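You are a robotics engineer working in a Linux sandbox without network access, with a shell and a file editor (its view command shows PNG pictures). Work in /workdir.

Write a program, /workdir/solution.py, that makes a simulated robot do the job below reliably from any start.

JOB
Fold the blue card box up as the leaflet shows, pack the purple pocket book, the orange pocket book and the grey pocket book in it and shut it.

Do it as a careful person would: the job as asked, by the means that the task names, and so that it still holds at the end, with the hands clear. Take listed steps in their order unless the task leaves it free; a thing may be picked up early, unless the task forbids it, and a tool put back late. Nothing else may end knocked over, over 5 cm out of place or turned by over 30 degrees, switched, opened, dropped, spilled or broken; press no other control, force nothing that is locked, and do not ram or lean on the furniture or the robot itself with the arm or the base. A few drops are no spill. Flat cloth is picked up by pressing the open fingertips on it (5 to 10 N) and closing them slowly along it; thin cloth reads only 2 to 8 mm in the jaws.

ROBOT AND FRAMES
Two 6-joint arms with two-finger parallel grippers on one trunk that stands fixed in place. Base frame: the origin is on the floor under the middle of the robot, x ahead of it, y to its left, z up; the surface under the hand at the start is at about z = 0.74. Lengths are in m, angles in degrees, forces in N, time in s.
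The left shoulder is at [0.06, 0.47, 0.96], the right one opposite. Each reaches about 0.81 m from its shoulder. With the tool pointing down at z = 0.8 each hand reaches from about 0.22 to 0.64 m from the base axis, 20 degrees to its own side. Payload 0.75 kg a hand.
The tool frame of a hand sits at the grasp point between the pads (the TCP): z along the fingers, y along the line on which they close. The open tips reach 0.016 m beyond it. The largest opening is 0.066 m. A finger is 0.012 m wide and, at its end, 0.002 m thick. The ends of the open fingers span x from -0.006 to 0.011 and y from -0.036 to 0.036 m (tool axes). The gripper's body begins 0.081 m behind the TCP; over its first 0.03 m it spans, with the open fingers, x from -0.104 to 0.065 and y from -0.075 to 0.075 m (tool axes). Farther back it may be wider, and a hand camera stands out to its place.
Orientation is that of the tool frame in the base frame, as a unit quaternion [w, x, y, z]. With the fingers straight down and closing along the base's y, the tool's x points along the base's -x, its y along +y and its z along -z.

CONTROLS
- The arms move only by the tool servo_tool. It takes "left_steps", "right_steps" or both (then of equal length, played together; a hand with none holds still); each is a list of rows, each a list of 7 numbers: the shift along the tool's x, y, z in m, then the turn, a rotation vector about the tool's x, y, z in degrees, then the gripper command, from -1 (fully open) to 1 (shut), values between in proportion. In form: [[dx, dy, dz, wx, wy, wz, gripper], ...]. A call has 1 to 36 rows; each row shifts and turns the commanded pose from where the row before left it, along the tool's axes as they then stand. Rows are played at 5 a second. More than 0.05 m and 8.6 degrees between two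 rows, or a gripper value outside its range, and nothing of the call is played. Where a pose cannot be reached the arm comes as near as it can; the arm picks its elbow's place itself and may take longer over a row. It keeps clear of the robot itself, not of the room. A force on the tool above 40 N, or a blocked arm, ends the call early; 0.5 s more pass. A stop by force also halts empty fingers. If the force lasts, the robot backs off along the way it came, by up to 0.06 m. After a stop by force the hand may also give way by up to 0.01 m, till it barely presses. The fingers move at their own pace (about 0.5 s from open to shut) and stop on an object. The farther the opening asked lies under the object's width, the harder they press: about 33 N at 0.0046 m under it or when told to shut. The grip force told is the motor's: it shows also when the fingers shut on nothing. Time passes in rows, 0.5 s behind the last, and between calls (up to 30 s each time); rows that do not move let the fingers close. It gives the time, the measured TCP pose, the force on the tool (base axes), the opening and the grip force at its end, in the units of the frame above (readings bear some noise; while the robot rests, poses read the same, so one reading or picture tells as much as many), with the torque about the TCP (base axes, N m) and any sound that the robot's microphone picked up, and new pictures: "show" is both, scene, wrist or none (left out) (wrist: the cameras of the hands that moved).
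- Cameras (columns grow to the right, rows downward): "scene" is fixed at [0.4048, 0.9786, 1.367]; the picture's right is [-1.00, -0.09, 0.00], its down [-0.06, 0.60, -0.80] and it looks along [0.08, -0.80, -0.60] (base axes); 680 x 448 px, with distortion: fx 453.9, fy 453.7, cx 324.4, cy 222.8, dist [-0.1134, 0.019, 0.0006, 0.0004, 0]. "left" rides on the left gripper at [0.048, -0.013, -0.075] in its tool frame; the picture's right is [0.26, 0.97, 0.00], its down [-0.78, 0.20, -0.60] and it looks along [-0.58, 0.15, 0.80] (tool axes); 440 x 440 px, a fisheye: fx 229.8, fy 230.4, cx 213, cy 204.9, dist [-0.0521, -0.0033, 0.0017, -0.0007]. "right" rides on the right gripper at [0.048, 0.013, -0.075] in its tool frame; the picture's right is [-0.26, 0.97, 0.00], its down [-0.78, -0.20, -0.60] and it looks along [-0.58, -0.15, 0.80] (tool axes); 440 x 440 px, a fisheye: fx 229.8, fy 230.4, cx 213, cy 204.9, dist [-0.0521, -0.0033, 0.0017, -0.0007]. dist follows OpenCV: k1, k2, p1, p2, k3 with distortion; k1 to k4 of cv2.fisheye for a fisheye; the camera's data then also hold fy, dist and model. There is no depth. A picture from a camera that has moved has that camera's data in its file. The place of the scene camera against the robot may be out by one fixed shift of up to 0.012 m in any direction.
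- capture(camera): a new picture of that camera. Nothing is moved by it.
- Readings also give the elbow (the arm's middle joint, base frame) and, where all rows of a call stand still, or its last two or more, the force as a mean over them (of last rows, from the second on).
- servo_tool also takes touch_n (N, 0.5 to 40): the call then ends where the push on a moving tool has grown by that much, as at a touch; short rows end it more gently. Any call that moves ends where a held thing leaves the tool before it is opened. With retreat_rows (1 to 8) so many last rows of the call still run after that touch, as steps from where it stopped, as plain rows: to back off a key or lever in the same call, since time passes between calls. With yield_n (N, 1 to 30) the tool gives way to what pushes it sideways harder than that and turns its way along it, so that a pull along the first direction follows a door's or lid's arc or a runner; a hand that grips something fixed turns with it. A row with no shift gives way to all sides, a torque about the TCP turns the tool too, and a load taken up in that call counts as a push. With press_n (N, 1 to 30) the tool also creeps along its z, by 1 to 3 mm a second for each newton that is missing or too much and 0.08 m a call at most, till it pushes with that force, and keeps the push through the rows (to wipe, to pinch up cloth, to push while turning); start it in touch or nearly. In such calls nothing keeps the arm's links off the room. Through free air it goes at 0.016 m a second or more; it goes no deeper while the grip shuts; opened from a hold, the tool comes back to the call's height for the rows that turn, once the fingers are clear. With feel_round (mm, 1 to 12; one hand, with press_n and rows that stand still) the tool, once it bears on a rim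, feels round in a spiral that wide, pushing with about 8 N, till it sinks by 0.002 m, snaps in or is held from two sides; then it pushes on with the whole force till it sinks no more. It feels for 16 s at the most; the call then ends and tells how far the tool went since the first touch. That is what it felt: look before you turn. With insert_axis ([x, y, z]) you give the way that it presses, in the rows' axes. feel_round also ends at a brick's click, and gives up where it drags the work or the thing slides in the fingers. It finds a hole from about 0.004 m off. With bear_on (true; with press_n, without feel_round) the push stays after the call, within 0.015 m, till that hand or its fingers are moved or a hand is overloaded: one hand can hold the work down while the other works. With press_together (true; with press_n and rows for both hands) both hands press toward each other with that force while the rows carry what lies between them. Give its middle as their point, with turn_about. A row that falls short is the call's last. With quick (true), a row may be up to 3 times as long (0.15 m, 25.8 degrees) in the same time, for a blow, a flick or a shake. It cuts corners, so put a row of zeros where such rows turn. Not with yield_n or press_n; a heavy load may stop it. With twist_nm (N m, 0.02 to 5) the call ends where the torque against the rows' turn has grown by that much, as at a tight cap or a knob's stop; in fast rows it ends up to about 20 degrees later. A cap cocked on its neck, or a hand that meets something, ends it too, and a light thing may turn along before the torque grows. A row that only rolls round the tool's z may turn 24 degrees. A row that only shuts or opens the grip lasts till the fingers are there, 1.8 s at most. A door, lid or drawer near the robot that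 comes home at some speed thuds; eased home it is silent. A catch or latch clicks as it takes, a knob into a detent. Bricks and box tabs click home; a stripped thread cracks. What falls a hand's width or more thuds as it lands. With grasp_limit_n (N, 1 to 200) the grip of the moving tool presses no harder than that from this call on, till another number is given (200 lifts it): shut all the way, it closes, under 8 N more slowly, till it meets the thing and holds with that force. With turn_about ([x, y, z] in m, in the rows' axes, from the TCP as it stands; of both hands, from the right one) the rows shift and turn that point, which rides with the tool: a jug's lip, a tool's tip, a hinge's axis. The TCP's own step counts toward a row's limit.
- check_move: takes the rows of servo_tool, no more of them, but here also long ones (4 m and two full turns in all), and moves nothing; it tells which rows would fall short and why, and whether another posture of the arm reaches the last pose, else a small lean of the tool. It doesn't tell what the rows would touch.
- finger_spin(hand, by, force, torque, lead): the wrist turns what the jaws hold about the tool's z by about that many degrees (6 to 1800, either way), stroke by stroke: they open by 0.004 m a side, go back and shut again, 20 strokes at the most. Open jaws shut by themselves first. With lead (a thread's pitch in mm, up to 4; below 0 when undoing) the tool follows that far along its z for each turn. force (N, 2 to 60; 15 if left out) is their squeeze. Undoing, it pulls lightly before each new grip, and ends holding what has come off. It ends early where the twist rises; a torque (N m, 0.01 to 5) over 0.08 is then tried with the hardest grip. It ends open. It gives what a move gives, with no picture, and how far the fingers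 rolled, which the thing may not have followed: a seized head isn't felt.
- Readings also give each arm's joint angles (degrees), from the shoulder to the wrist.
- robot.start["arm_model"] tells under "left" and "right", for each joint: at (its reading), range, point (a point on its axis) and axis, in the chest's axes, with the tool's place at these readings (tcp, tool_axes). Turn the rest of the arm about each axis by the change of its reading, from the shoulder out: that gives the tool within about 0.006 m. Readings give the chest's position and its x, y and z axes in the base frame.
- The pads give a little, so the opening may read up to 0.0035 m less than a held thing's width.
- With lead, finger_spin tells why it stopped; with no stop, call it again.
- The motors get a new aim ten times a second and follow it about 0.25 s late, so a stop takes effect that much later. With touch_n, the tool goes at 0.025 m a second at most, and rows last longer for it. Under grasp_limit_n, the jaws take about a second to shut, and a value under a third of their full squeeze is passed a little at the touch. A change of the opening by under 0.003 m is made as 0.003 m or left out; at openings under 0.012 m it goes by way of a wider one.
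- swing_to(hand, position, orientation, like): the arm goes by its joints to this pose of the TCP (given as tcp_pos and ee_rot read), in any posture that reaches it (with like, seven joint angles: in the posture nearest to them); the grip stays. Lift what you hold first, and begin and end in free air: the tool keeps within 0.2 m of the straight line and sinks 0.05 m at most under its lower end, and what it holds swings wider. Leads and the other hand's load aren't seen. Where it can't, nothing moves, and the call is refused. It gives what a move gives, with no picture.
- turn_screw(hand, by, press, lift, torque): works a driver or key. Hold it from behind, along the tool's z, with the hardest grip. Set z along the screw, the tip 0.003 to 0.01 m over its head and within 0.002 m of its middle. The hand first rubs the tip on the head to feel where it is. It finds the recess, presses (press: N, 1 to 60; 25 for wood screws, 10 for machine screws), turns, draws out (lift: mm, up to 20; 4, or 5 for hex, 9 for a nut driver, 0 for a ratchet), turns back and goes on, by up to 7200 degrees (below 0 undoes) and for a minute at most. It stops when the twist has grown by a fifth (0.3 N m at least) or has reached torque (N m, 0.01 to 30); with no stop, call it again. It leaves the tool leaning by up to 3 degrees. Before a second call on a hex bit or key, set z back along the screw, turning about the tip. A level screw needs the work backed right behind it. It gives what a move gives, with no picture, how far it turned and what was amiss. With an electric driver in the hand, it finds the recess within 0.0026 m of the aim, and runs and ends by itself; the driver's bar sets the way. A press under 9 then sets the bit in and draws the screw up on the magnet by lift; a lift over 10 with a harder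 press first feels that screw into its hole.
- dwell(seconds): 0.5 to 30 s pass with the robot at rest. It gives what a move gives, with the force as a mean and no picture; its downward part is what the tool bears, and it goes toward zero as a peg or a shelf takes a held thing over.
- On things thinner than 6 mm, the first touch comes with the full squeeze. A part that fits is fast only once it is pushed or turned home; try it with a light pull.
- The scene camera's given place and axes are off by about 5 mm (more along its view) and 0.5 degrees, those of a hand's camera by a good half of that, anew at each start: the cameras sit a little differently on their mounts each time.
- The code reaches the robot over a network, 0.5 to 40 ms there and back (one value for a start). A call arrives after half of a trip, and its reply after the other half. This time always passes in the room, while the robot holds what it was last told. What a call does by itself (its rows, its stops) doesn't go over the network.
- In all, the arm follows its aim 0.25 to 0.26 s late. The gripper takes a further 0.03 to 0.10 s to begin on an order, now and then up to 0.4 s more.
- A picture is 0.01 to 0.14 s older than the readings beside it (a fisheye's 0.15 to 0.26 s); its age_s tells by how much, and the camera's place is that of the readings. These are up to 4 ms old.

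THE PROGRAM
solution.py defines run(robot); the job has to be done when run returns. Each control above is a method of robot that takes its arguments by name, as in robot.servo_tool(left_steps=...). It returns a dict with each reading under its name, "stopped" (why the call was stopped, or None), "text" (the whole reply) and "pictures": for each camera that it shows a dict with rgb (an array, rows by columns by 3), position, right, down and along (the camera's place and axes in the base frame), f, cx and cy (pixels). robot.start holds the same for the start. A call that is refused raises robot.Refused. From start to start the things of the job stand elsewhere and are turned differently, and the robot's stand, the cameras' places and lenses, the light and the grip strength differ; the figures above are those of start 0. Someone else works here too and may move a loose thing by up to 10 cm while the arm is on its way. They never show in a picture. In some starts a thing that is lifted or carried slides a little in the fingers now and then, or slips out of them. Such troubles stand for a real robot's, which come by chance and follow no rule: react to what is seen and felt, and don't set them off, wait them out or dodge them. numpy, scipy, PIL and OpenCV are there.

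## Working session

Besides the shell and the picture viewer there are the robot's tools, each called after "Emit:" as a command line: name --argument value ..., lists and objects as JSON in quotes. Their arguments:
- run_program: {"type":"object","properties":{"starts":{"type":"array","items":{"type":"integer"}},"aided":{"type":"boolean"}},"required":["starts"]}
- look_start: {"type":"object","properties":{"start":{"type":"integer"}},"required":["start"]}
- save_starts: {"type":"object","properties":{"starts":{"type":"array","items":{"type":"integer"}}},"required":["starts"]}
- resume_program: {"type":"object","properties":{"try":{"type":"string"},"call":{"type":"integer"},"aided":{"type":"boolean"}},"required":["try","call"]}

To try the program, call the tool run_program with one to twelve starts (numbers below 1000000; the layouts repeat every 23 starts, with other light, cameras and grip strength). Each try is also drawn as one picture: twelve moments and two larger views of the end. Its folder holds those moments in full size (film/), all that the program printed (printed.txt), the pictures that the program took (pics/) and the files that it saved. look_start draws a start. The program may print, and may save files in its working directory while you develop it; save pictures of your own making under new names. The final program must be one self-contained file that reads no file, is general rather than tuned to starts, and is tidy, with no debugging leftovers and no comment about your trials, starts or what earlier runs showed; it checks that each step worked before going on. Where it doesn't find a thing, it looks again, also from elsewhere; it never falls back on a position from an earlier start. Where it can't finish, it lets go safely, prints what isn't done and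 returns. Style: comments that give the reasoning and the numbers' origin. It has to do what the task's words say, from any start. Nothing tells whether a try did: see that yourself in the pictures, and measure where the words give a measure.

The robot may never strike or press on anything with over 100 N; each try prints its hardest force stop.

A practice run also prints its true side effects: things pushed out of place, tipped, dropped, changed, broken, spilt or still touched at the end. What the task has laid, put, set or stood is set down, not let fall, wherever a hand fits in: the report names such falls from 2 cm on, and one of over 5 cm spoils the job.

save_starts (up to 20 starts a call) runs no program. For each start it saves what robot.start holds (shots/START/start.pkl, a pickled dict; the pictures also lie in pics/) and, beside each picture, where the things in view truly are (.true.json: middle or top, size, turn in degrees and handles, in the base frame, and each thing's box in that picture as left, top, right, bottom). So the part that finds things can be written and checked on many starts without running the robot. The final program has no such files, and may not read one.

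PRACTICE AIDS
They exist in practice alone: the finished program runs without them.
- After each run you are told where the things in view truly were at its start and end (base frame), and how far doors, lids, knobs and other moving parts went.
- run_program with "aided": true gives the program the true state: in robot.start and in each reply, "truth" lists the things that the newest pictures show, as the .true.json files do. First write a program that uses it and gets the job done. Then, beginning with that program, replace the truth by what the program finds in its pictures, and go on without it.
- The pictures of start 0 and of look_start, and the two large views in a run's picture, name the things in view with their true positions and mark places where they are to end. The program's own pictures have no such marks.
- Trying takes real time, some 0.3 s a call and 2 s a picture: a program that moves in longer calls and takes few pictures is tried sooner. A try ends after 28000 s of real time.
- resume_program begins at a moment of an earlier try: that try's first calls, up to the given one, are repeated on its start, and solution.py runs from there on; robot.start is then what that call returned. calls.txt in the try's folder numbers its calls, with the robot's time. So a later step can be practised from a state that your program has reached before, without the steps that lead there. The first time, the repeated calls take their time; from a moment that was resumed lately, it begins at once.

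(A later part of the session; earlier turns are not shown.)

View /workdir/v/a.png

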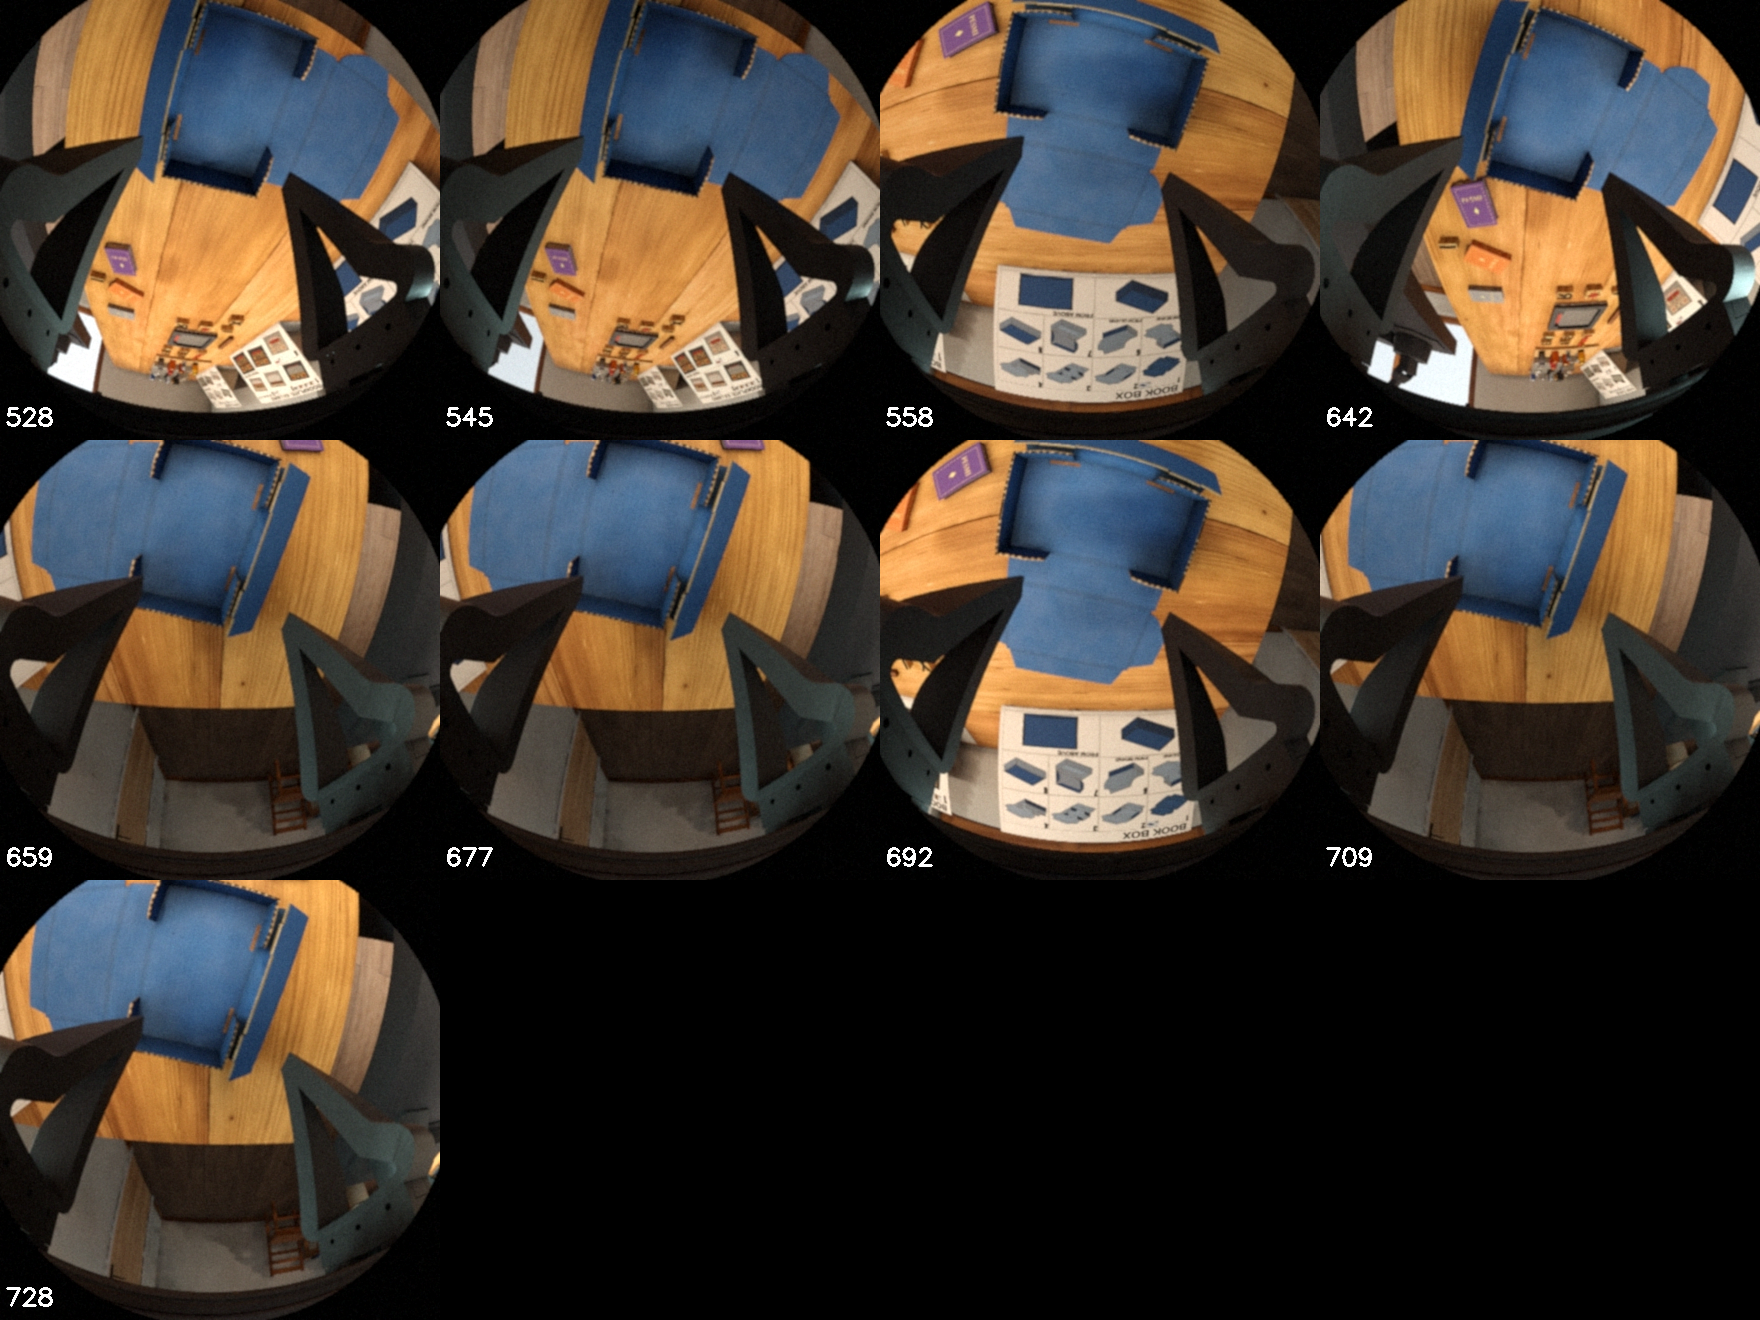

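View /workdir/v/b.png

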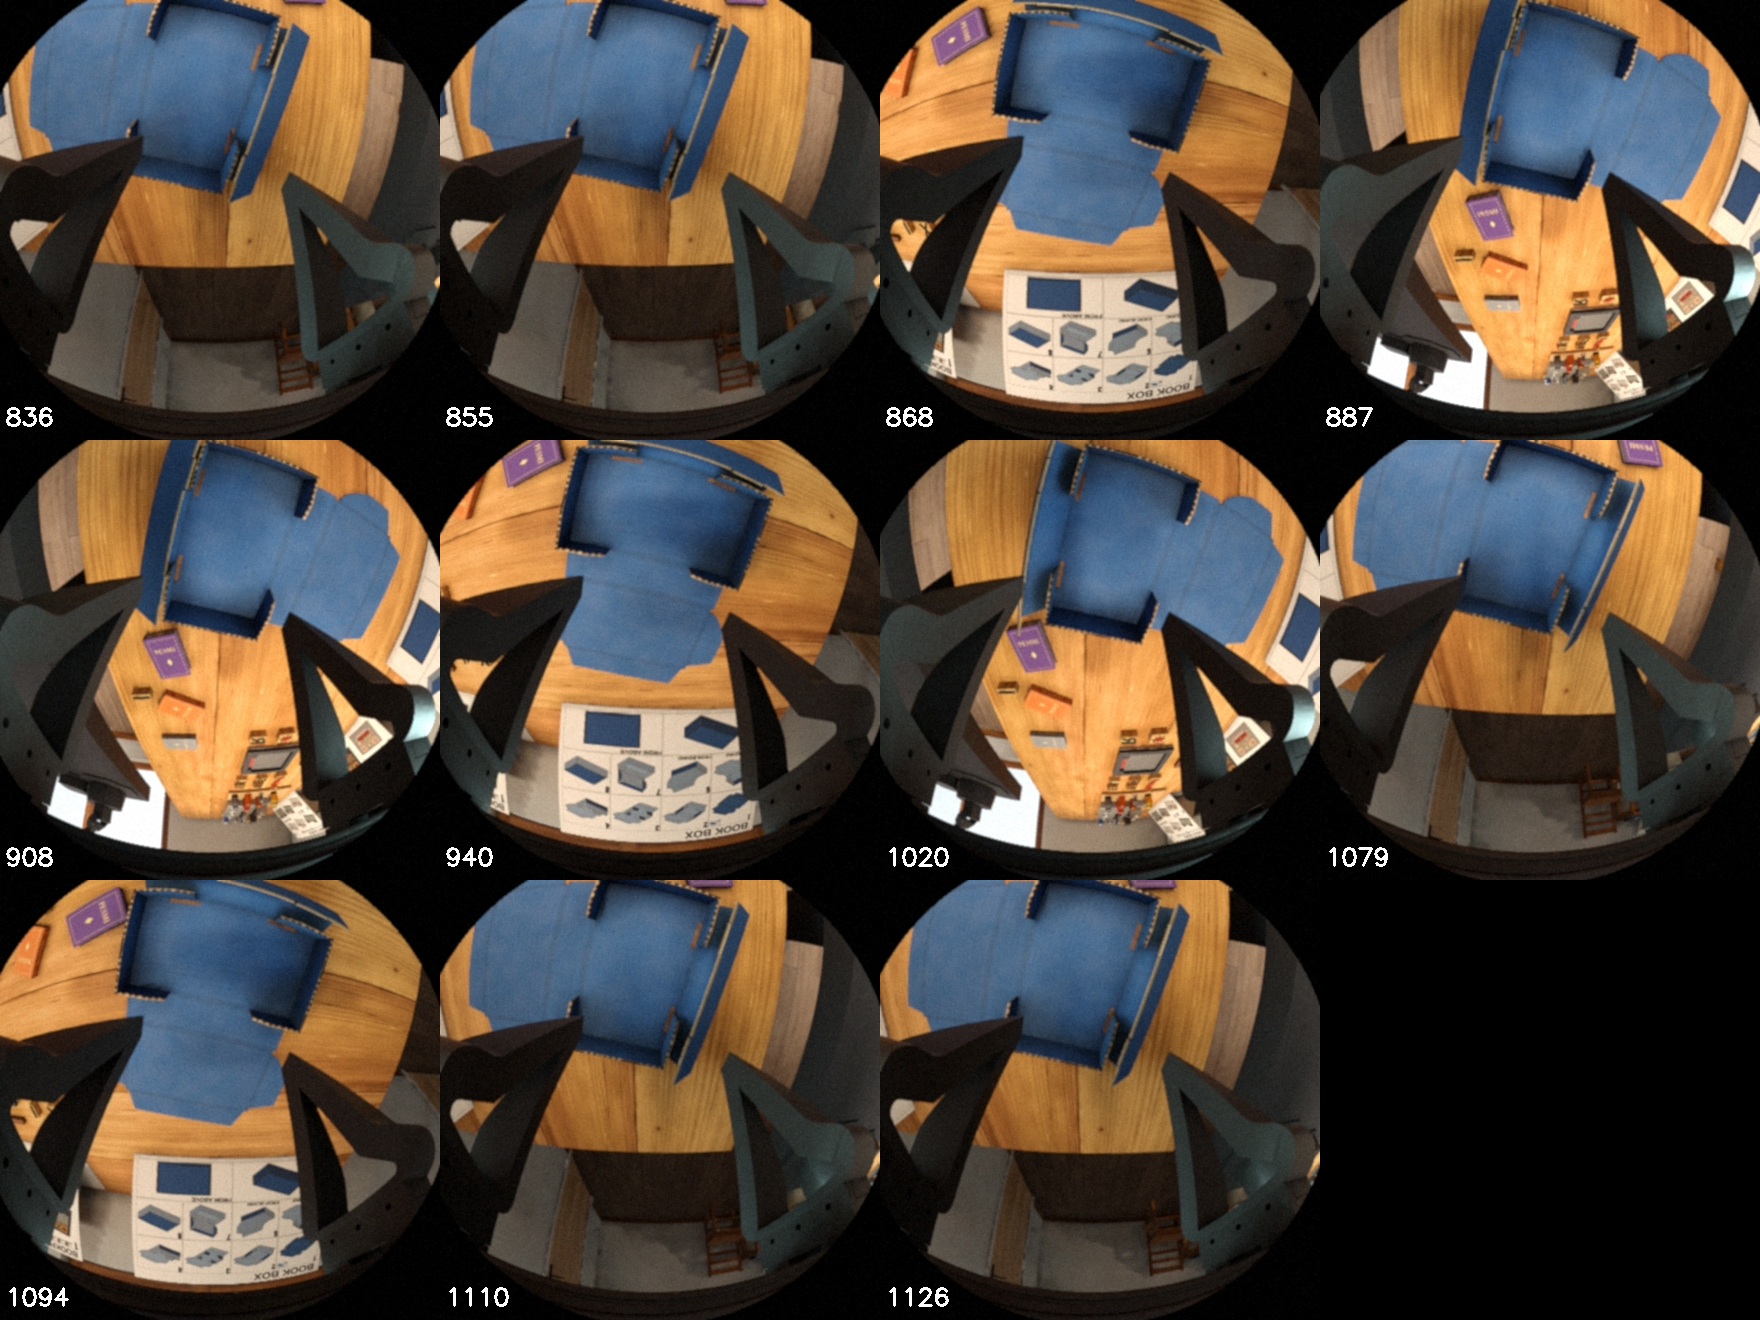

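```bash
cd /workdir && ls && wc -l src/*.py && cat src/70_fold.py
```

```text
L.py
ag.py
bi.py
bk.py
cam.py
cs.py
ct.py
ct2.py
cv1.py
dev
dr.py
dr2.py
dr3.py
dr4.py
ds.py
e1.py
e2.py
e3.py
e4.py
e5.py
ed.py
fin.py
fin0.py
fin1.py
fit0.py
fit1.py
fit2.py
fit3.py
fit4.py
fit5.py
fl.py
fl2.py
fm.py
fs.py
idfit.py
idfit2.py
idfit3.py
kfit.py
lf.py
mg.py
mk.py
mk_all.sh
mk_rand.sh
mock.py
mv.py
o.py
o.sh
o1.py
o2.py
off.py
ov.py
pics
ps.py
ro.py
runs
rv.py
sheet.py
shots
sl.py
solution.py
sp.py
src
src_old
st.py
start0
t1.py
t2.py
t3.py
t4.py
t5.py
t6.py
t7.py
t8.py
tb.py
tc.py
tm.py
tr.py
v
vw.py
w1.py
w10.py
w2.py
w3.py
w4.py
w5.py
w6.py
w7.py
w8.py
w9.py
   154 src/10_base.py
   357 src/20_arm.py
    66 src/30_cam.py
    83 src/35_box.py
   152 src/40_blank.py
    88 src/45_books.py
   210 src/50_survey.py
   253 src/60_bench.py
   332 src/65_move.py
   453 src/70_fold.py
   209 src/75_pack.py
    22 src/90_run.py
  2379 total
# --------------------------------------------------------------------------------------- folding

LIFTED = 21    # once the hand has rocked this far, a flat panel's edge no longer slips off the finger


def rest_angle(held):
    """Where a crease springs back to from the angle at which it was held for some seconds.

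    This is a straight line through angles measured on this card."""
    return 0.664 * (held - 14)


def leaning_in(point, lean, back, headings):
    """Poses of the right hand, leaning in low over the box's right side, its jaws one above the other.

    The back of the lower finger lies on the point, `back` from its tip. With a heading over 0 the hand
    comes more from behind."""
    contact = TIP - (0, 2 + 0.42 * back, back)
    return [tool_at(point, rot_z(heading) @ rot_y(lean) @ axes(-Z, -X), contact) for heading in headings]


class Stroke:
    """The geometry of one bend of a crease. One finger holds the card down before the crease;
    the other takes the panel's far edge and is rocked up over the first.

    The small lengths, of 1.3 to 2.5 mm, allow for half the card's thickness and for the fingertips' rounding."""

    def __init__(self, crease, edge, goal, farthest):
        out, _, height = apply(inverse(crease), edge)
        self.crease, self.out, self.height, self.flat = crease, out, max(height, 0), height < 6
        self.length, self.angle = np.hypot(out, self.height), atan2(self.height, out)
        # The holding finger stands as far from the crease as the jaws allow, which gives the most bend.
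        stand = WIDE - out if self.flat else np.clip(WIDE - 5 - max(0, out) - 1.5 * sin(self.angle), 5, farthest)
        self.stand = stand
        # The hand is rocked to this tilt.
        top = 45 if self.angle < 42 else 35
        while self.bend(top) > goal and top > 10:
            top -= 1
        # There the jaws close further, until the edge would meet the holding finger.
        goal = min(goal, top + 88 + asin((stand * cos(top) - 2.5 * sin(top) - 1.3) / self.length))
        if goal > top + 90:
            closed = (stand * sin(goal) + 1.5 + 2.3 * cos(goal)) / sin(goal - top)
        else:
            closed = self.span(top, goal)
        self.top, self.goal, self.closed = top, goal, max(closed, NARROW)
        # On the way up the jaws are told to close to this, so that they keep squeezing.
        self.pinch = max(self.span(top) - 12, self.closed, 30, stand * cos(top) + 12)

    def bend(self, tilt):
        """The crease's angle with the hand rocked to a tilt."""
        return tilt + asin((self.height + self.stand * sin(tilt)) / self.length)

    def span(self, tilt, bent=None):
        """The opening at which the jaws then touch the edge."""
        return self.stand * cos(tilt) + self.length * cos((bent or self.bend(tilt)) - tilt) - 2.5 * sin(tilt)

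    def tool(self, way, tilt, opening, lift=0):
        """The hand's pose. The holding fingertip rolls back a little as the hand rocks."""
        spot = (-self.stand - 1.8 - 0.07 * max(tilt, 0), 0, 1.3 + lift)
        return self.crease @ tool_at(spot, rot_y(-tilt) @ axes(-Z, way * X), TIP - Y * way * (opening / 2 + 1.8))

    def pinching(self, way, tilt):
        return self.tool(way, tilt, max(self.span(tilt), self.pinch)), self.pinch

    def beyond_edge(self, way, distance, lift=0):
        """The pose with the outer fingertip on the table beyond a flat panel's edge, the other clear of the card."""
        spot = (self.out + distance, 0, lift - CARD / 2)
        return self.crease @ tool_at(spot, rot_y(5) @ axes(-Z, way * X), TIP + Y * way * WIDE / 2)


class Folder(Mover):
    """The folds, all made with the left hand."""

    def meet_edge(self, stroke, way):
        """Feel for the table well beyond a flat panel's edge, then draw the fingertip in until it nudges the blank.

        Moves the stroke to where the edge then lies, and returns the height at which the table was felt."""
        # The finger comes down wide, since a folded panel may stand on that edge.
        self.approach(stroke.beyond_edge(way, 18, 6), WIDE)
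        self.play([(stroke.beyond_edge(way, 7, 4), None)], speed=4)
        self.play([(stroke.beyond_edge(way, 7), None)], speed=1.5)
        self.play([(stroke.beyond_edge(way, 7), None)], -4 * Z)
        floor = self.fingertips(way)[2]
        # A fingertip that bears on the table sticks to it, and one that rises too far passes over the card.
        lift = floor + 0.6
        for _ in range(3):
            self.play([(stroke.beyond_edge(way, 5, lift + 0.4), None)], speed=1)
            self.play([(stroke.beyond_edge(way, -5, lift), None)], -3 * stroke.crease[:3, 0], speed=2)
            over = self.fingertips(way)[2] - floor
            say("over %.1f" % over)
            if over < CARD:
                break
            lift -= over - 0.6
        felt = apply(inverse(stroke.crease), self.fingertips(way))[0]
        stroke.crease = stroke.crease @ pose(p=(felt - stroke.out) * X)
        self.rep("met %.1f" % floor, stroke.crease)
        return floor

    def lift_edge(self, stroke, way, count):
        """Pinch a flat panel's edge and lift it off the table."""
        arm, outward, floor = self.left, stroke.crease[:3, 0], self.meet_edge(stroke, way)
        # The hand rocks until the outer fingertip just leaves the table; then the other bears all the load.
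        # That is a matter of tenths of a millimetre, so each new try takes it a little differently.
        for low in np.arange(-2.9, 0, 0.3):
            self.play([(stroke.tool(way, low, WIDE), None)], -15 * Z, turn_speed=1.2)
            if self.fingertips(way)[2] > floor + (-0.1, -0.3, 0.1, -0.5)[count % 4]:
                break
        # The jaws are told to close by so little that a holding finger which slips does not get to the crease.
        self.play([(stroke.tool(way, low, WIDE), 56)], -15 * Z - 2 * outward, rest=5, grasp_limit_n=5)
        stroke.stand, stroke.crease = arm.gap() - stroke.out, stroke.crease @ pose(p=(arm.gap() - WIDE) * X)
        # Only friction lifts the edge. Rather than squeeze harder, the hand drags at the blank as
        # hard as the table lets it; and it goes slowly, so that the crease has time to give.
        self.play([(stroke.tool(way, 0, stroke.span(0)), None)], -25 * Z - 3 * outward, turn_speed=1.2)
        self.play([(pose(p=-0.2 * min(tilt, 14) * outward) @ stroke.tool(way, tilt, stroke.span(tilt)), None)
                   for tilt in (0, 0, 2, 4, 6, *np.linspace(8, LIFTED, 27))], -25 * Z - 6.5 * outward, grasp_limit_n=9)
        self.rep("%s %.1f o=%.1f O=%.1f" % (stroke.name, low, stroke.stand + stroke.out, stroke.span(LIFTED)), stroke.crease)

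    def take_edge(self, stroke, way):
        """Stand the holding finger on the card, and gently pinch the edge of a panel that is already raised."""
        self.approach(stroke.tool(way, 0, WIDE, 4), WIDE)
        self.play([(stroke.tool(way, 0, WIDE), None)], speed=1.5)
        self.play([(stroke.tool(way, 0, WIDE), None)], -11 * Z)
        self.play([stroke.pinching(way, 0)], -11 * Z, rest=6, grasp_limit_n=5)
        self.play([stroke.pinching(way, 0)], -21 * Z)

    def rock(self, stroke, way, squeeze):
        """Rock the pinched edge over and hold it there while the crease sets.

        Returns the angle reached, or 0 after a slip."""
        press, reached = -21 * Z - 3 * stroke.crease[:3, 0], stroke.bend(stroke.top)
        tilts = np.linspace(LIFTED if stroke.flat else 0, stroke.top, 16 if stroke.angle < 42 else 8)
        self.play([stroke.pinching(way, tilt) for tilt in tilts], press, grasp_limit_n=squeeze)
        self.rep("%s top %d d=%.0f O=%.1f" % (stroke.name, stroke.top, stroke.stand, stroke.span(stroke.top)), stroke.crease)
        if self.left.gap() >= stroke.pinch + 2:
            self.wait(3)
            return reached
        # Card that was low still keeps the jaws apart at the top, unless the finger has slipped off its edge.
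        if stroke.height <= 15:
            return 0
        if stroke.pinch > stroke.closed + 3:
            openings = np.arange(stroke.closed, stroke.pinch - 3, 4)[::-1]
            stops = [(stroke.tool(way, stroke.top, opening), opening) for opening in openings]
            self.play(stops, press, rest=1, grasp_limit_n=15)
            self.rep("closed g=%.0f end=%.1f" % (stroke.goal, stroke.closed), stroke.crease)
        self.wait(6)
        return stroke.goal

    def release(self, stroke, way, tilt):
        """Let the panel spring back gently, with the holding finger still on the card, and rise."""
        gap = self.left.gap()
        openings = np.arange(WIDE, max(12, gap + 3), -6)[::-1]
        stops = [(stroke.tool(way, tilt, min(WIDE, opening + 6)), opening) for opening in openings]
        self.play([(stroke.tool(way, tilt, min(WIDE, gap + 4)), None), *stops], -12 * Z)
        self.play([(stroke.tool(way, less, WIDE), WIDE) for less in np.linspace(tilt, 0, 8)], -6 * Z, turn_speed=7)
        self.play([(stroke.tool(way, 0, WIDE, lift), None) for lift in (6, 70)], speed=20)

    def bend(self, name, goal, rim, farthest, count):
        """Bend a crease towards an angle in one stroke, by the far edge of the panel `rim`.

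        The holding finger stays within `farthest` of the crease. Returns the angle reached, or 0 after a slip."""
        self.keep_off()
        arm, crease = self.use(self.left), self.box.crease(name)
        if name in SIDES:
            # A side that lies far from the shoulder is worked on near its closer end.
            away = apply(inverse(self.box.place @ crease), arm.shoulder)[1]
            crease = crease @ pose(p=np.sign(away) * np.clip(abs(away) - 430, 0, 40) * Y)
        # From above, a panel that is raised by less than 16 degrees cannot be told from a flat one.
        if self.box.angles[name] < 16:
            self.box.angles[name] = 0
        stroke = Stroke(crease, self.box.edge(rim), goal, farthest)
        stroke.name = name

        def poses(way):
            rocked = [stroke.tool(way, tilt, WIDE) for tilt in np.linspace(0, stroke.top, 4)]
            feeling = [stroke.beyond_edge(way, 18)] if stroke.flat else []
            return [stroke.tool(way, 0, WIDE, 80), *feeling, *rocked, stroke.tool(way, stroke.top, 20)]

        way = self.reach(poses, pressed=apply(crease, [(0, 0, 0), (-stroke.stand, 0, 0)]))
        if stroke.flat:
            self.lift_edge(stroke, way, count)
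        else:
            self.take_edge(stroke, way)
        # Squeezed hard, a panel with a second crease in it would buckle at that one.
        reached = self.rock(stroke, way, 6 if not stroke.flat else 9 if rim == name else 7)
        self.release(stroke, way, stroke.top)
        return reached

    def fold(self, name, goal, least, rim=None, farthest=46):
        """Bend a crease stroke by stroke, over to `goal`, until it stays at `least` or beyond."""
        for count in range(24):
            if self.box.angles[name] >= least:
                return
            reached = self.attempt(self.bend, name, goal, rim or name, farthest, count)
            if reached:
                self.box.angles[name] = max(self.box.angles[name], rest_angle(reached))
            loose = {name: np.arange(0, self.box.angles[name] + 13 if reached else 121, 3)}
            if name.endswith("side") and reached and reached > 150:
                # Bent right over, a side presses its ears on the walls, which bends them back.
                self.box.angles.update({ear: -32 for ear in PANELS if PANELS[ear][0] == name})
            # A steep panel is looked at from over the box's middle. From there a low one would have the
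            # outline of a flat one, so that is looked at from beyond its edge.
            self.see(loose, apply(self.box.crease(name), X * (65 if self.box.angles[name] < 45 else -75)))
            if reached == goal:
                goal += np.clip(least + 2 - self.box.angles[name], 3, 8)
        if self.box.angles[name] < least - 4:
            raise Failed("the %s does not stay folded" % name)

    def fold_sides(self):
        """The nearer side comes first: once it stands, the blank can be turned by it."""
        shoulder = apply(inverse(self.box.place), self.left.shoulder)
        for side in sorted(SIDES, key=lambda side: np.linalg.norm(self.box.edge(side) - shoulder)):
            # By rest_angle it takes 150 degrees to stay square; the rest makes up for the arm's give.
            self.fold(side, 163, 89)
            self.mark(side)

    def turn_ear(self, name, goal):
        """Take an ear by its faces and swing it in."""
        arm, (side, outward, crease, _) = self.use(self.left), PANELS[name]
        upward, start = PANELS[side][1], self.box.angles[name]

        def tool(way, angle, lift=0, ease=0, upright=90):
            # Meanwhile the side leans out, so that the ear's tip clears the card and the slots in it.
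            box = self.box.folded({side: upright - 6 * ease, name: angle})
            spot = upward * (137 + lift) + outward * (crease + depth(name) - 17) + Z * CARD / 2
            T = box.frame(name) @ tool_at(spot, axes(-upward, way * Z))
            # The hand leans so as to press the side's far end on the table, against the box's turning along.
            pitch = np.cross(outward, Z) * (5 if "back" in name else 3) * ease
            return about(upward * 106.5 + outward * 64, rot(pitch)) @ T

        def swing(way, count):
            return [tool(way, start + (goal - start) * u, 0, u ** 0.5) for u in np.linspace(0, 1, count)]

        way = self.reach(lambda w: [tool(w, start, 60), *swing(w, 7), tool(w, rest_angle(goal), upright=97)])
        self.approach(tool(way, start, 22), 30)
        self.play([(tool(way, start), None)], speed=8)
        self.play([(tool(way, start), 0)], rest=2, grasp_limit_n=200)
        self.rep(name + " grip")
        if arm.holds_card():
            self.play([(T, None) for T in swing(way, 26)[1:]])
            self.rep("turned")
            self.wait(5)
            self.box.angles[name] = rest_angle(goal)
            back = [tool(way, goal + (rest_angle(goal) - goal) * u, 0, 1 - u) for u in np.linspace(0, 1, 9)[1:]]
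            self.play([(T, None) for T in back], turn_speed=8.4)
            self.rep("back")
            # The side stays where it is left, so it is tipped in until the ear sits on the base and slips in the jaws.
            self.play([(tool(way, rest_angle(goal), upright=97), None)], turn_speed=2, rest=5)
            self.rep("in")
        self.let_go(arm)

    def fold_ear(self, name):
        """Turn an ear in until it is seen to stay about square, which by rest_angle takes 151 degrees."""
        side, outward = PANELS[name][:2]
        for _ in range(5):
            loose = {side: np.arange(70, 101, 2), name: np.arange(-45, 100, 3)}
            camera = self.see(loose, outward * 70 + PANELS[side][1] * 50)
            if self.box.angles[name] > 10:
                angle = find_cut_edge(camera, self.box, name, np.arange(10, 120))
                say(name, angle)
                self.box.angles[name] = angle or 45
                if self.box.angles[name] > 80:
                    return
            self.attempt(self.turn_ear, name, 151)
        raise Failed("the %s does not stay folded" % name)

    def fold_ears(self):
        for corner in ("right front", "right back", "left back", "left front"):
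            self.fold_ear(corner + " ear")

    def raise_front(self):
        """Get the front wall to stay half up, with its top bent over."""
        for count in range(16):
            if self.box.angles["front wall"] > 44:
                return
            if self.box.angles["front wall"] < 16:
                # Only with its top out of the way do the jaws span the wall.
                self.fold("wall top", 143, 81, "inner wall", 36)
            reached = self.attempt(self.bend, "front wall", 95, "front wall", 5, count)
            if reached:
                self.box.angles["front wall"] = rest_angle(reached)
            # A steeper wall with its top less bent has much the same outline, so only likely angles are tried.
            likely = np.arange(0, rest_angle(reached or 95) + 6, 3)
            self.see({"front wall": likely, "wall top": np.arange(0, 121, 3)}, (0, -20, 0))
        raise Failed("the front wall does not stay up")

    def hold(self, left, holds):
        """Hold the box still for a move of the left hand, and return the best way round for that.

        The right hand presses down on a wall in one of the poses `holds`."""
        options = [(way, hold) for way in (1, -1) for hold in holds
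                   if all(hands_apart(T, hold) > 18 for T in left(way))]
        way, hold = self.reach(lambda option: left(option[0]), options,
                               lambda option: [option[1], up(60) @ option[1]], [apply(holds[0], TIP) * (1, 1, 0)])
        arm = self.use(self.right)
        self.approach(up(9) @ hold, 0, arm)
        self.play([(hold, 0)], arm=arm, speed=3)
        # It also bears inwards, where the ears prop the wall.
        for share in (0.3, 0.6, 0.8, 1, 1.2):
            self.play([(pose(p=-1.5 * share * X) @ hold, 0)], -20 * share * Z, arm=arm)
            if self.link.reply["right_contact_force"][2] > 18:
                break
        self.rep("hold", arm=arm)
        return way

    def roll(self):
        """Push the front wall upright with one finger, wrap its top over the ears with the other, and pinch it flat.

        The wall is 48 mm high; upright, its outer face is at y = -65.5 and the inner wall's crease at y = -57.2."""
        arm, start = self.left, self.box.angles["front wall"]
        # The wall pushes back with about 5 N, which would turn the box if it were far from the holding hand.
        x = 35

        def tool(way, outer, lean, opening):
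            return tool_at((x, *outer), rot_x(lean) @ axes(-Z, way * Y), TIP - Y * way * opening / 2), opening

        def pushing(way, wall, off=0):
            return tool(way, (-65.5 - 48 * cos(wall) - off, 48 * sin(wall) - 9), 0, WIDE)

        def wrapping(way, bend):
            far = np.interp(bend, (110, 150), (39, 47))
            inner = vec(-57.2 + far * sin(bend) - 1.5 * cos(bend), 49 + far * cos(bend) + 1.5 * sin(bend))
            outer = vec(-65, min(39, inner[1]))
            return tool(way, outer, atan2(*(inner - outer)[::-1]), np.linalg.norm(inner - outer))

        def poses(way):
            first = pushing(way, start, 7)[0]
            return [up(80) @ first, first, wrapping(way, 53)[0], wrapping(way, 170)[0]]

        way = self.hold(poses, leaning_in((106.5, 25, 49.6), 56, 14, (-25, -8, 10, 30, 50)))
        self.approach(up(55) @ pushing(way, start, 7)[0], WIDE)
        self.play([pushing(way, start, 7)], speed=10)
        for share, walls in enumerate(np.linspace(start, 90, 9).reshape(3, 3), 1):
            self.play([pushing(way, wall) for wall in walls], 1.5 * share * Y, speed=4, grasp_limit_n=200)
        self.rep("push")
        if self.fingertips()[2] > 42.5:
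            raise Stopped("the finger rode up on the front wall")
        press = 4.5 * Y - 2 * Z
        self.play([tool(way, (-65.5, 39), 42, WIDE)], press, turn_speed=3)
        self.rep("lean")
        # The jaws are quicker than the arm, so they follow it a row later.
        self.play([(tool(way, (-65.5, 39), 42, opening)[0], min(WIDE, opening + 3.5))
                   for opening in np.linspace(WIDE, 50, 6)], press)
        self.rep("over")
        if self.link.reply["left_grasp_force"] > 8:
            raise Stopped("the finger caught on the inner wall's edge")
        for share, bends in enumerate(np.linspace(53, 152, 24).reshape(4, 6)):
            self.play([wrapping(way, bend) for bend in bends], press - 3 * share * Z, speed=5)
            self.rep("wrap")
        for _ in range(7):
            # At this opening the inner fingertip passes the inner wall's edge and comes down on the base.
            self.play([tool(way, (-65.5, 4.5), -3, 31.5)], press - 7 * Z, rest=1)
            rolled = self.pinch(way, x)
            if rolled:
                break
        if rolled:
            self.box.angles.update({name: 90 for name in PANELS if name.endswith(("side", "front ear", "front wall"))})
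            self.box.angles.update({"wall top": 72, "inner wall": 106})
        self.let_go(arm)
        return rolled

    def pinch(self, way, x):
        """Pinch the inner wall against the outer one. Returns whether they now lie together.

        The tabs scrape over the base with about all the force that the jaws have. Rocking the hand
        makes the inner finger lift them a little."""
        def tool(height, lean, opening):
            return tool_at((x, -65.5, height), rot_x(lean) @ axes(-Z, way * Y), TIP - Y * way * opening / 2)

        # The double wall reads 8.4 mm with the tabs over their slots, and 9.3 mm with them on the slots' edges.
        for n in range(6):
            gap = self.left.gap()
            T = tool(5.5, 2 * n - 3, gap - 5) if gap > 15 else tool(6 + n, 0, 9)
            self.play([(T, 0)], rest=3, grasp_limit_n=200)
            self.rep("shut")
            if self.left.gap() < 8.7:
                break
        together = 6 < self.left.gap() < 11.5
        # Its creases drive the inner wall down into the slots, once the jaws ease enough to let it slide.
        for squeeze in (200, 20, 14, 10, 7) if together else ():
            clicks = self.link.clicks
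            self.play([(tool(5, 0, 8.3), 0)], -2 * Z, rest=6, grasp_limit_n=squeeze)
            self.rep("ease")
            if self.link.clicks > clicks:
                break
        return together

    def seat_tabs(self):
        """Pinch the double wall once more, over each tab."""
        arm = self.use(self.left)

        def tool(way, x, height):
            return tool_at((x, WALL_MIDDLE, height), axes(-Z, way * Y))

        way = self.reach(lambda w: [tool(w, x, height) for x in (-40, 40) for height in (90, 5)])
        for x in (-40, 40):
            self.approach(tool(way, x, 62), 30)
            self.play([(tool(way, x, 5), None), (tool(way, x, 5), 14)], speed=8, rest=2)
            self.pinch(way, x)
            self.let_go(arm)

    def press_ridge(self):
        """Press the wall's top flat. Returns how high it then stands."""
        arm = self.use(self.left)

        def tool(way, height):
            return tool_at((0, WALL_MIDDLE + 3, height), axes(-Z, way * X))

        way = self.reach(lambda w: [tool(w, 100), tool(w, 50)], pressed=[(0, -64, 0)])
        self.approach(tool(way, 59), WIDE)
        self.play([(tool(way, 52), None)], speed=2)
        for force in (8, 16, 23):
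            self.play([(tool(way, 51), None)], -force * Z, rest=2)
        self.rep("ridge")
        self.wait(2)
        height = apply(arm.pose(), TIP)[2] - TABLE
        self.play([(tool(way, lift), None) for lift in (57, 100)])
        return height

    def lock_front(self):
        """Roll the front wall over the ears, until its two tabs have clicked into their slots."""
        for attempt in range(4):
            clicks = self.link.clicks
            if self.box.angles["front wall"] < 80:
                self.raise_front()
                self.mark("front")
                # A roll that fails leaves the sides leaning out, and then the wall would lever the ears inwards.
                for side in SIDES if attempt else ():
                    with suppress(Failed):
                        self.attempt(self.slide, [self.box.place] * 2, 0, [side])
                self.attempt(self.roll)
                self.see({"front wall": np.arange(0, 91, 2)}, (0, 0, 0))
                self.mark("rolled")
            if self.box.angles["front wall"] > 80:
                if self.link.clicks < clicks + 2:
                    self.attempt(self.seat_tabs)
                height = self.attempt(self.press_ridge)
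                self.box.angles.update({"wall top": 90, "inner wall": 90})
                self.see({"front wall": np.arange(30, 91, 2)}, (0, 0, 0))
                # With its tabs in the slots the wall is 51 mm high, and 2.5 mm more if they stand on the base.
                if self.box.angles["front wall"] > 80 and height and (height < 52 or self.link.clicks >= 2):
                    self.box.angles["front wall"], self.locked = 90, True
                    return
        raise Failed("the front wall does not lock")

    def fold_lid_edges(self):
        """The wings must stay just beyond square to pass inside the side walls.

        The flap is only started here, and bent further as it is tucked in."""
        for wing in ("left lid wing", "right lid wing"):
            self.fold(wing, 156, 88)
        self.fold("lid flap", 100, 52)
```

```bash
cd /workdir && cat off.py && cat o1.py && cat ps.py && cat cs.py && ls runs | tail -30
```

```text
# offline replay of a clean run's left-hand pictures
exec(open('/workdir/L.py').read())
from PIL import Image
import os
def pic(d,n,c='left'):
    p=json.load(open(f'{d}/pics/{n:03d}_{c}.json')); p['rgb']=np.array(Image.open(f'{d}/pics/{n:03d}_{c}.png').convert('RGB')); return p
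def numbers(d,c='left'): return sorted(int(os.path.basename(f).split('_')[0]) for f in glob.glob(f'{d}/pics/*_{c}.png'))
class Off:
    def __init__(s,d,place):
        i=int(d.split('start')[-1]); s.d=d; r=R(); r.start=start(i); link=R(); link.robot=r; link.reply=dict(r.start); link.arms={}
        s.arm=arm=Arm(link,'left'); s.link=link; views,tips=[],[]
        for n in [n for n in numbers(d) if 0<n<numbers(d,'right')[1]]:
            c=s.look(n,50); _,rough=match_blank(c,place[:2,3],vec(110,110),yaw_of(place)+np.arange(-12,13,2)); seen,info,ag=fit_blank(c,rough)
            if ag>120: views.append((c,seen,info)); tips+=find_tips(c,arm.mount)
        s.place,mis=calibrate(arm,views,tips,place); print(len(views),len(tips),mis,arm.offsets,arm.mount[:3,3],s.place[:2,3],yaw_of(s.place))
    def look(s,n,o=65.9):
        p=pic(s.d,n); T=Camera(p).pose@inverse(s.arm.given_mount); q=s.arm.joints(T)
        s.link.reply.update({'left_joint angles':np.insert(q,2,0),'left_tcp_pos':T[:3,3]/1000,'left_opening':o/1000,'pictures':{'left':p}})
        s.link.call=lambda *a,**k:s.link.reply; return s.arm.look()
def overlay(c,box,n=''):
    im=np.ascontiguousarray(c.raw.astype(np.uint8))
    for k in box.corners(): cv2.polylines(im,[c.project(apply(box.place,k)).astype(np.int32)],True,(255,0,0),1)
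    cv2.putText(im,str(n),(5,425),0,0.8,(255,255,255),2); return im
def make(O,box,main,**d):
    "dev solution that resumes a clean run from an offline calibration"
    i=int(O.d.split('start')[-1]); T=pickle.load(open('v/tables2.pkl','rb')); table,_,books=next(v for k,v in T.items() if k%23==i%23)
    O.link.reply=dict(O.link.robot.start); right=Arm(O.link,'right')
    S=dict(n=0,arms={a.name:{k:v for k,v in a.__dict__.items() if k!='link'} for a in (O.arm,right)},extra=dict(d={**dict(books=dict(books),aboard={},locked=False),**d},box=dict(box.__dict__),table=table))
    s=''.join(open(f).read() for f in sorted(glob.glob('src/*.py')))+open('dev/harness.py').read()+open('dev/hooks.py').read()
    s+='RESUME=%r\n'%base64.b64encode(zlib.compress(pickle.dumps(S)))
    s+='def main(robot):\n    J=revive(robot,Packer); BENCH.append(J); J.left.take_stock(); J.right.take_stock()\n'+main
    open('solution.py','w').write(s)
exec(open('off.py').read())
O=Off('runs/108_start153',on_table(377,317,-68))
box=Box(on_table(389,312,-62),{'left side':92,'right side':92,'left front ear':-32,'left back ear':88,'right front ear':88,'right back ear':88}); ims=[]
for n in (394,407,421,430,441,449):
    c=O.look(n); loose={'left side':np.arange(70,101,2),'left front ear':np.arange(-45,100,3)}
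    b,a=match_box(c,box,loose,30,4); b2,k=fit_box(c,b,loose); box=b2
    print(n,round(a,2),k,box.place[:2,3],round(yaw_of(box.place),1),[(round(b.angles[k]),round(box.angles[k])) for k in loose],find_cut_edge(c,box,'left front ear',np.arange(10,120)),O.arm.reading().round())
    ims.append(overlay(c,box,n))
sheet(ims,3,scale=1.3)
make(O,box,'    J.fold_ear("left front ear")\n')
import cv2,numpy as np,sys,glob,os
d='runs/'+sys.argv[1]; lo,hi=int(sys.argv[2]),int(sys.argv[3]); out=sys.argv[4] if len(sys.argv)>4 else 'v/a.png'
ims=[]
for f in sorted(glob.glob(d+'/pics/*.png'),key=lambda f:int(os.path.basename(f).split('_')[0])):
    n=int(os.path.basename(f).split('_')[0])
    if lo<=n<=hi:
        im=cv2.resize(cv2.imread(f),(440,440)); cv2.putText(im,str(n),(5,425),0,0.8,(255,255,255),2); ims.append(im)
while len(ims)%4: ims.append(np.zeros_like(ims[0]))
cv2.imwrite(out,np.vstack([np.hstack(ims[i:i+4]) for i in range(0,len(ims),4)]))
import glob,cv2,numpy as np,sys
D=sorted(glob.glob('runs/'+sys.argv[1])); ims=[]
for d in D:
    P=sorted(glob.glob(d+'/pics/*_left.png'),key=lambda p:int(p.split('/')[-1].split('_')[0]))
    col=np.vstack([cv2.imread(p)[20:330,40:400] for p in [P[int(k)] for k in (sys.argv[2:] or (-3,-1))]]); cv2.putText(col,d.split('start')[1],(5,25),0,0.9,(255,255,255),2); ims.append(col)
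n=(len(ims)+1)//2; ims+=[0*ims[0]]*(2*n-len(ims))
S=np.vstack([np.hstack(ims[:n]),np.hstack(ims[n:])]); cv2.imwrite('v/a.png',cv2.resize(S,None,fx=.8,fy=.8,interpolation=cv2.INTER_AREA))
105_start135
105_start136
105_start137
105_start141
106_start138
106_start139
106_start140
106_start142
106_start143
106_start144
106_start145
106_start146
106_start147
106_start148
106_start149
107_start139
108_start151
108_start152
108_start153
108_start154
108_start155
108_start156
108_start157
108_start158
108_start159
108_start160
108_start161
108_start162
110_start153
111_start153
```

```bash
cd /workdir && ls runs/108_start154 && cat runs/108_start154/printed.txt; sed -n 505,640p runs/108_start154/calls.txt | cut -c1-200
```

```text
calls.txt
film
film.png
pics
printed.txt
solution.py
Gave up: the front wall does not stay up. Not done: roll and lock the front wall, pack the books, fold the lid's wings and flap, shut the lid.
505 885.1 s servo_tool
506 887.7 s servo_tool
507 891.9 s servo_tool
508 893.2 s servo_tool
509 894.0 s servo_tool
510 894.8 s servo_tool
511 896.1 s servo_tool
512 897.0 s servo_tool
513 897.8 s servo_tool
514 898.5 s servo_tool
515 899.2 s servo_tool
516 903.5 s servo_tool
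517 904.6 s servo_tool
518 906.3 s servo_tool
519 908.0 s servo_tool
520 909.8 s servo_tool
521 911.5 s servo_tool
522 914.8 s servo_tool
523 916.6 s servo_tool
524 918.3 s servo_tool
525 921.2 s servo_tool
526 923.0 s servo_tool
527 924.7 s servo_tool
528 925.6 s servo_tool
529 927.0 s servo_tool
530 928.3 s servo_tool
531 929.6 s servo_tool
532 931.0 s servo_tool
533 932.3 s servo_tool
534 933.6 s servo_tool
535 934.7 s servo_tool
536 936.1 s servo_tool
537 937.4 s servo_tool
538 938.7 s servo_tool
539 940.0 s servo_tool
540 941.4 s servo_tool
541 942.7 s servo_tool
542 943.8 s servo_tool
543 945.2 s servo_tool
544 946.5 s servo_tool
545 947.8 s servo_tool
546 949.1 s servo_tool
547 950.5 s servo_tool
548 951.8 s servo_tool
549 952.9 s servo_tool
550 954.2 s servo_tool
551 955.6 s servo_tool
552 956.9 s servo_tool
553 958.2 s servo_tool
554 959.5 s servo_tool
555 960.9 s servo_tool
556 962.5 s servo_tool
557 963.8 s servo_tool
558 965.2 s servo_tool
559 966.5 s servo_tool
560 967.8 s servo_tool
561 969.1 s servo_tool
562 970.5 s servo_tool
563 971.6 s servo_tool
564 972.9 s servo_tool
565 974.2 s servo_tool
566 975.6 s servo_tool
567 976.9 s servo_tool
568 978.2 s servo_tool
569 979.5 s servo_tool
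570 980.7 s servo_tool
571 982.0 s servo_tool
572 983.3 s servo_tool
573 984.6 s servo_tool
574 986.0 s servo_tool
575 987.3 s servo_tool
576 988.6 s servo_tool
577 989.7 s servo_tool
578 990.7 s servo_tool
579 991.8 s servo_tool
580 993.3 s servo_tool
581 997.5 s servo_tool
582 999.4 s servo_tool
583 1003.5 s servo_tool
584 1007.8 s servo_tool
585 1008.5 s servo_tool
586 1009.2 s servo_tool
587 1015.8 s servo_tool
588 1017.7 s servo_tool
589 1018.5 s servo_tool
590 1019.2 s servo_tool
591 1020.5 s servo_tool
592 1021.2 s servo_tool
593 1023.2 s servo_tool
594 1023.9 s servo_tool
595 1028.1 s servo_tool
596 1034.7 s dwell
597 1036.4 s servo_tool
598 1038.5 s servo_tool
599 1040.0 s servo_tool
600 1041.2 s servo_tool
601 1042.5 s servo_tool
602 1043.2 s servo_tool
603 1044.0 s servo_tool
604 1045.6 s servo_tool
605 1047.5 s servo_tool
606 1048.2 s servo_tool
607 1049.0 s servo_tool
608 1050.1 s servo_tool
609 1050.8 s servo_tool
610 1052.8 s servo_tool
611 1053.8 s servo_tool
612 1057.5 s servo_tool
613 1064.0 s dwell
614 1065.9 s servo_tool
615 1068.1 s servo_tool
616 1069.6 s servo_tool
617 1070.5 s servo_tool
618 1071.9 s servo_tool
619 1072.6 s servo_tool
620 1073.3 s servo_tool
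621 1077.5 s servo_tool
622 1078.8 s servo_tool
623 1079.6 s servo_tool
624 1080.3 s servo_tool
625 1081.0 s servo_tool
626 1081.8 s servo_tool
627 1083.1 s servo_tool
628 1084.4 s servo_tool
629 1087.5 s servo_tool
630 1088.7 s servo_tool
631 1090.0 s servo_tool
632 1090.9 s servo_tool
633 1092.5 s servo_tool
634 1093.2 s servo_tool
635 1093.9 s servo_tool
636 1097.8 s servo_tool
637 1099.7 s servo_tool
638 1100.4 s servo_tool
639 1101.6 s servo_tool
640 1102.3 s servo_tool
```

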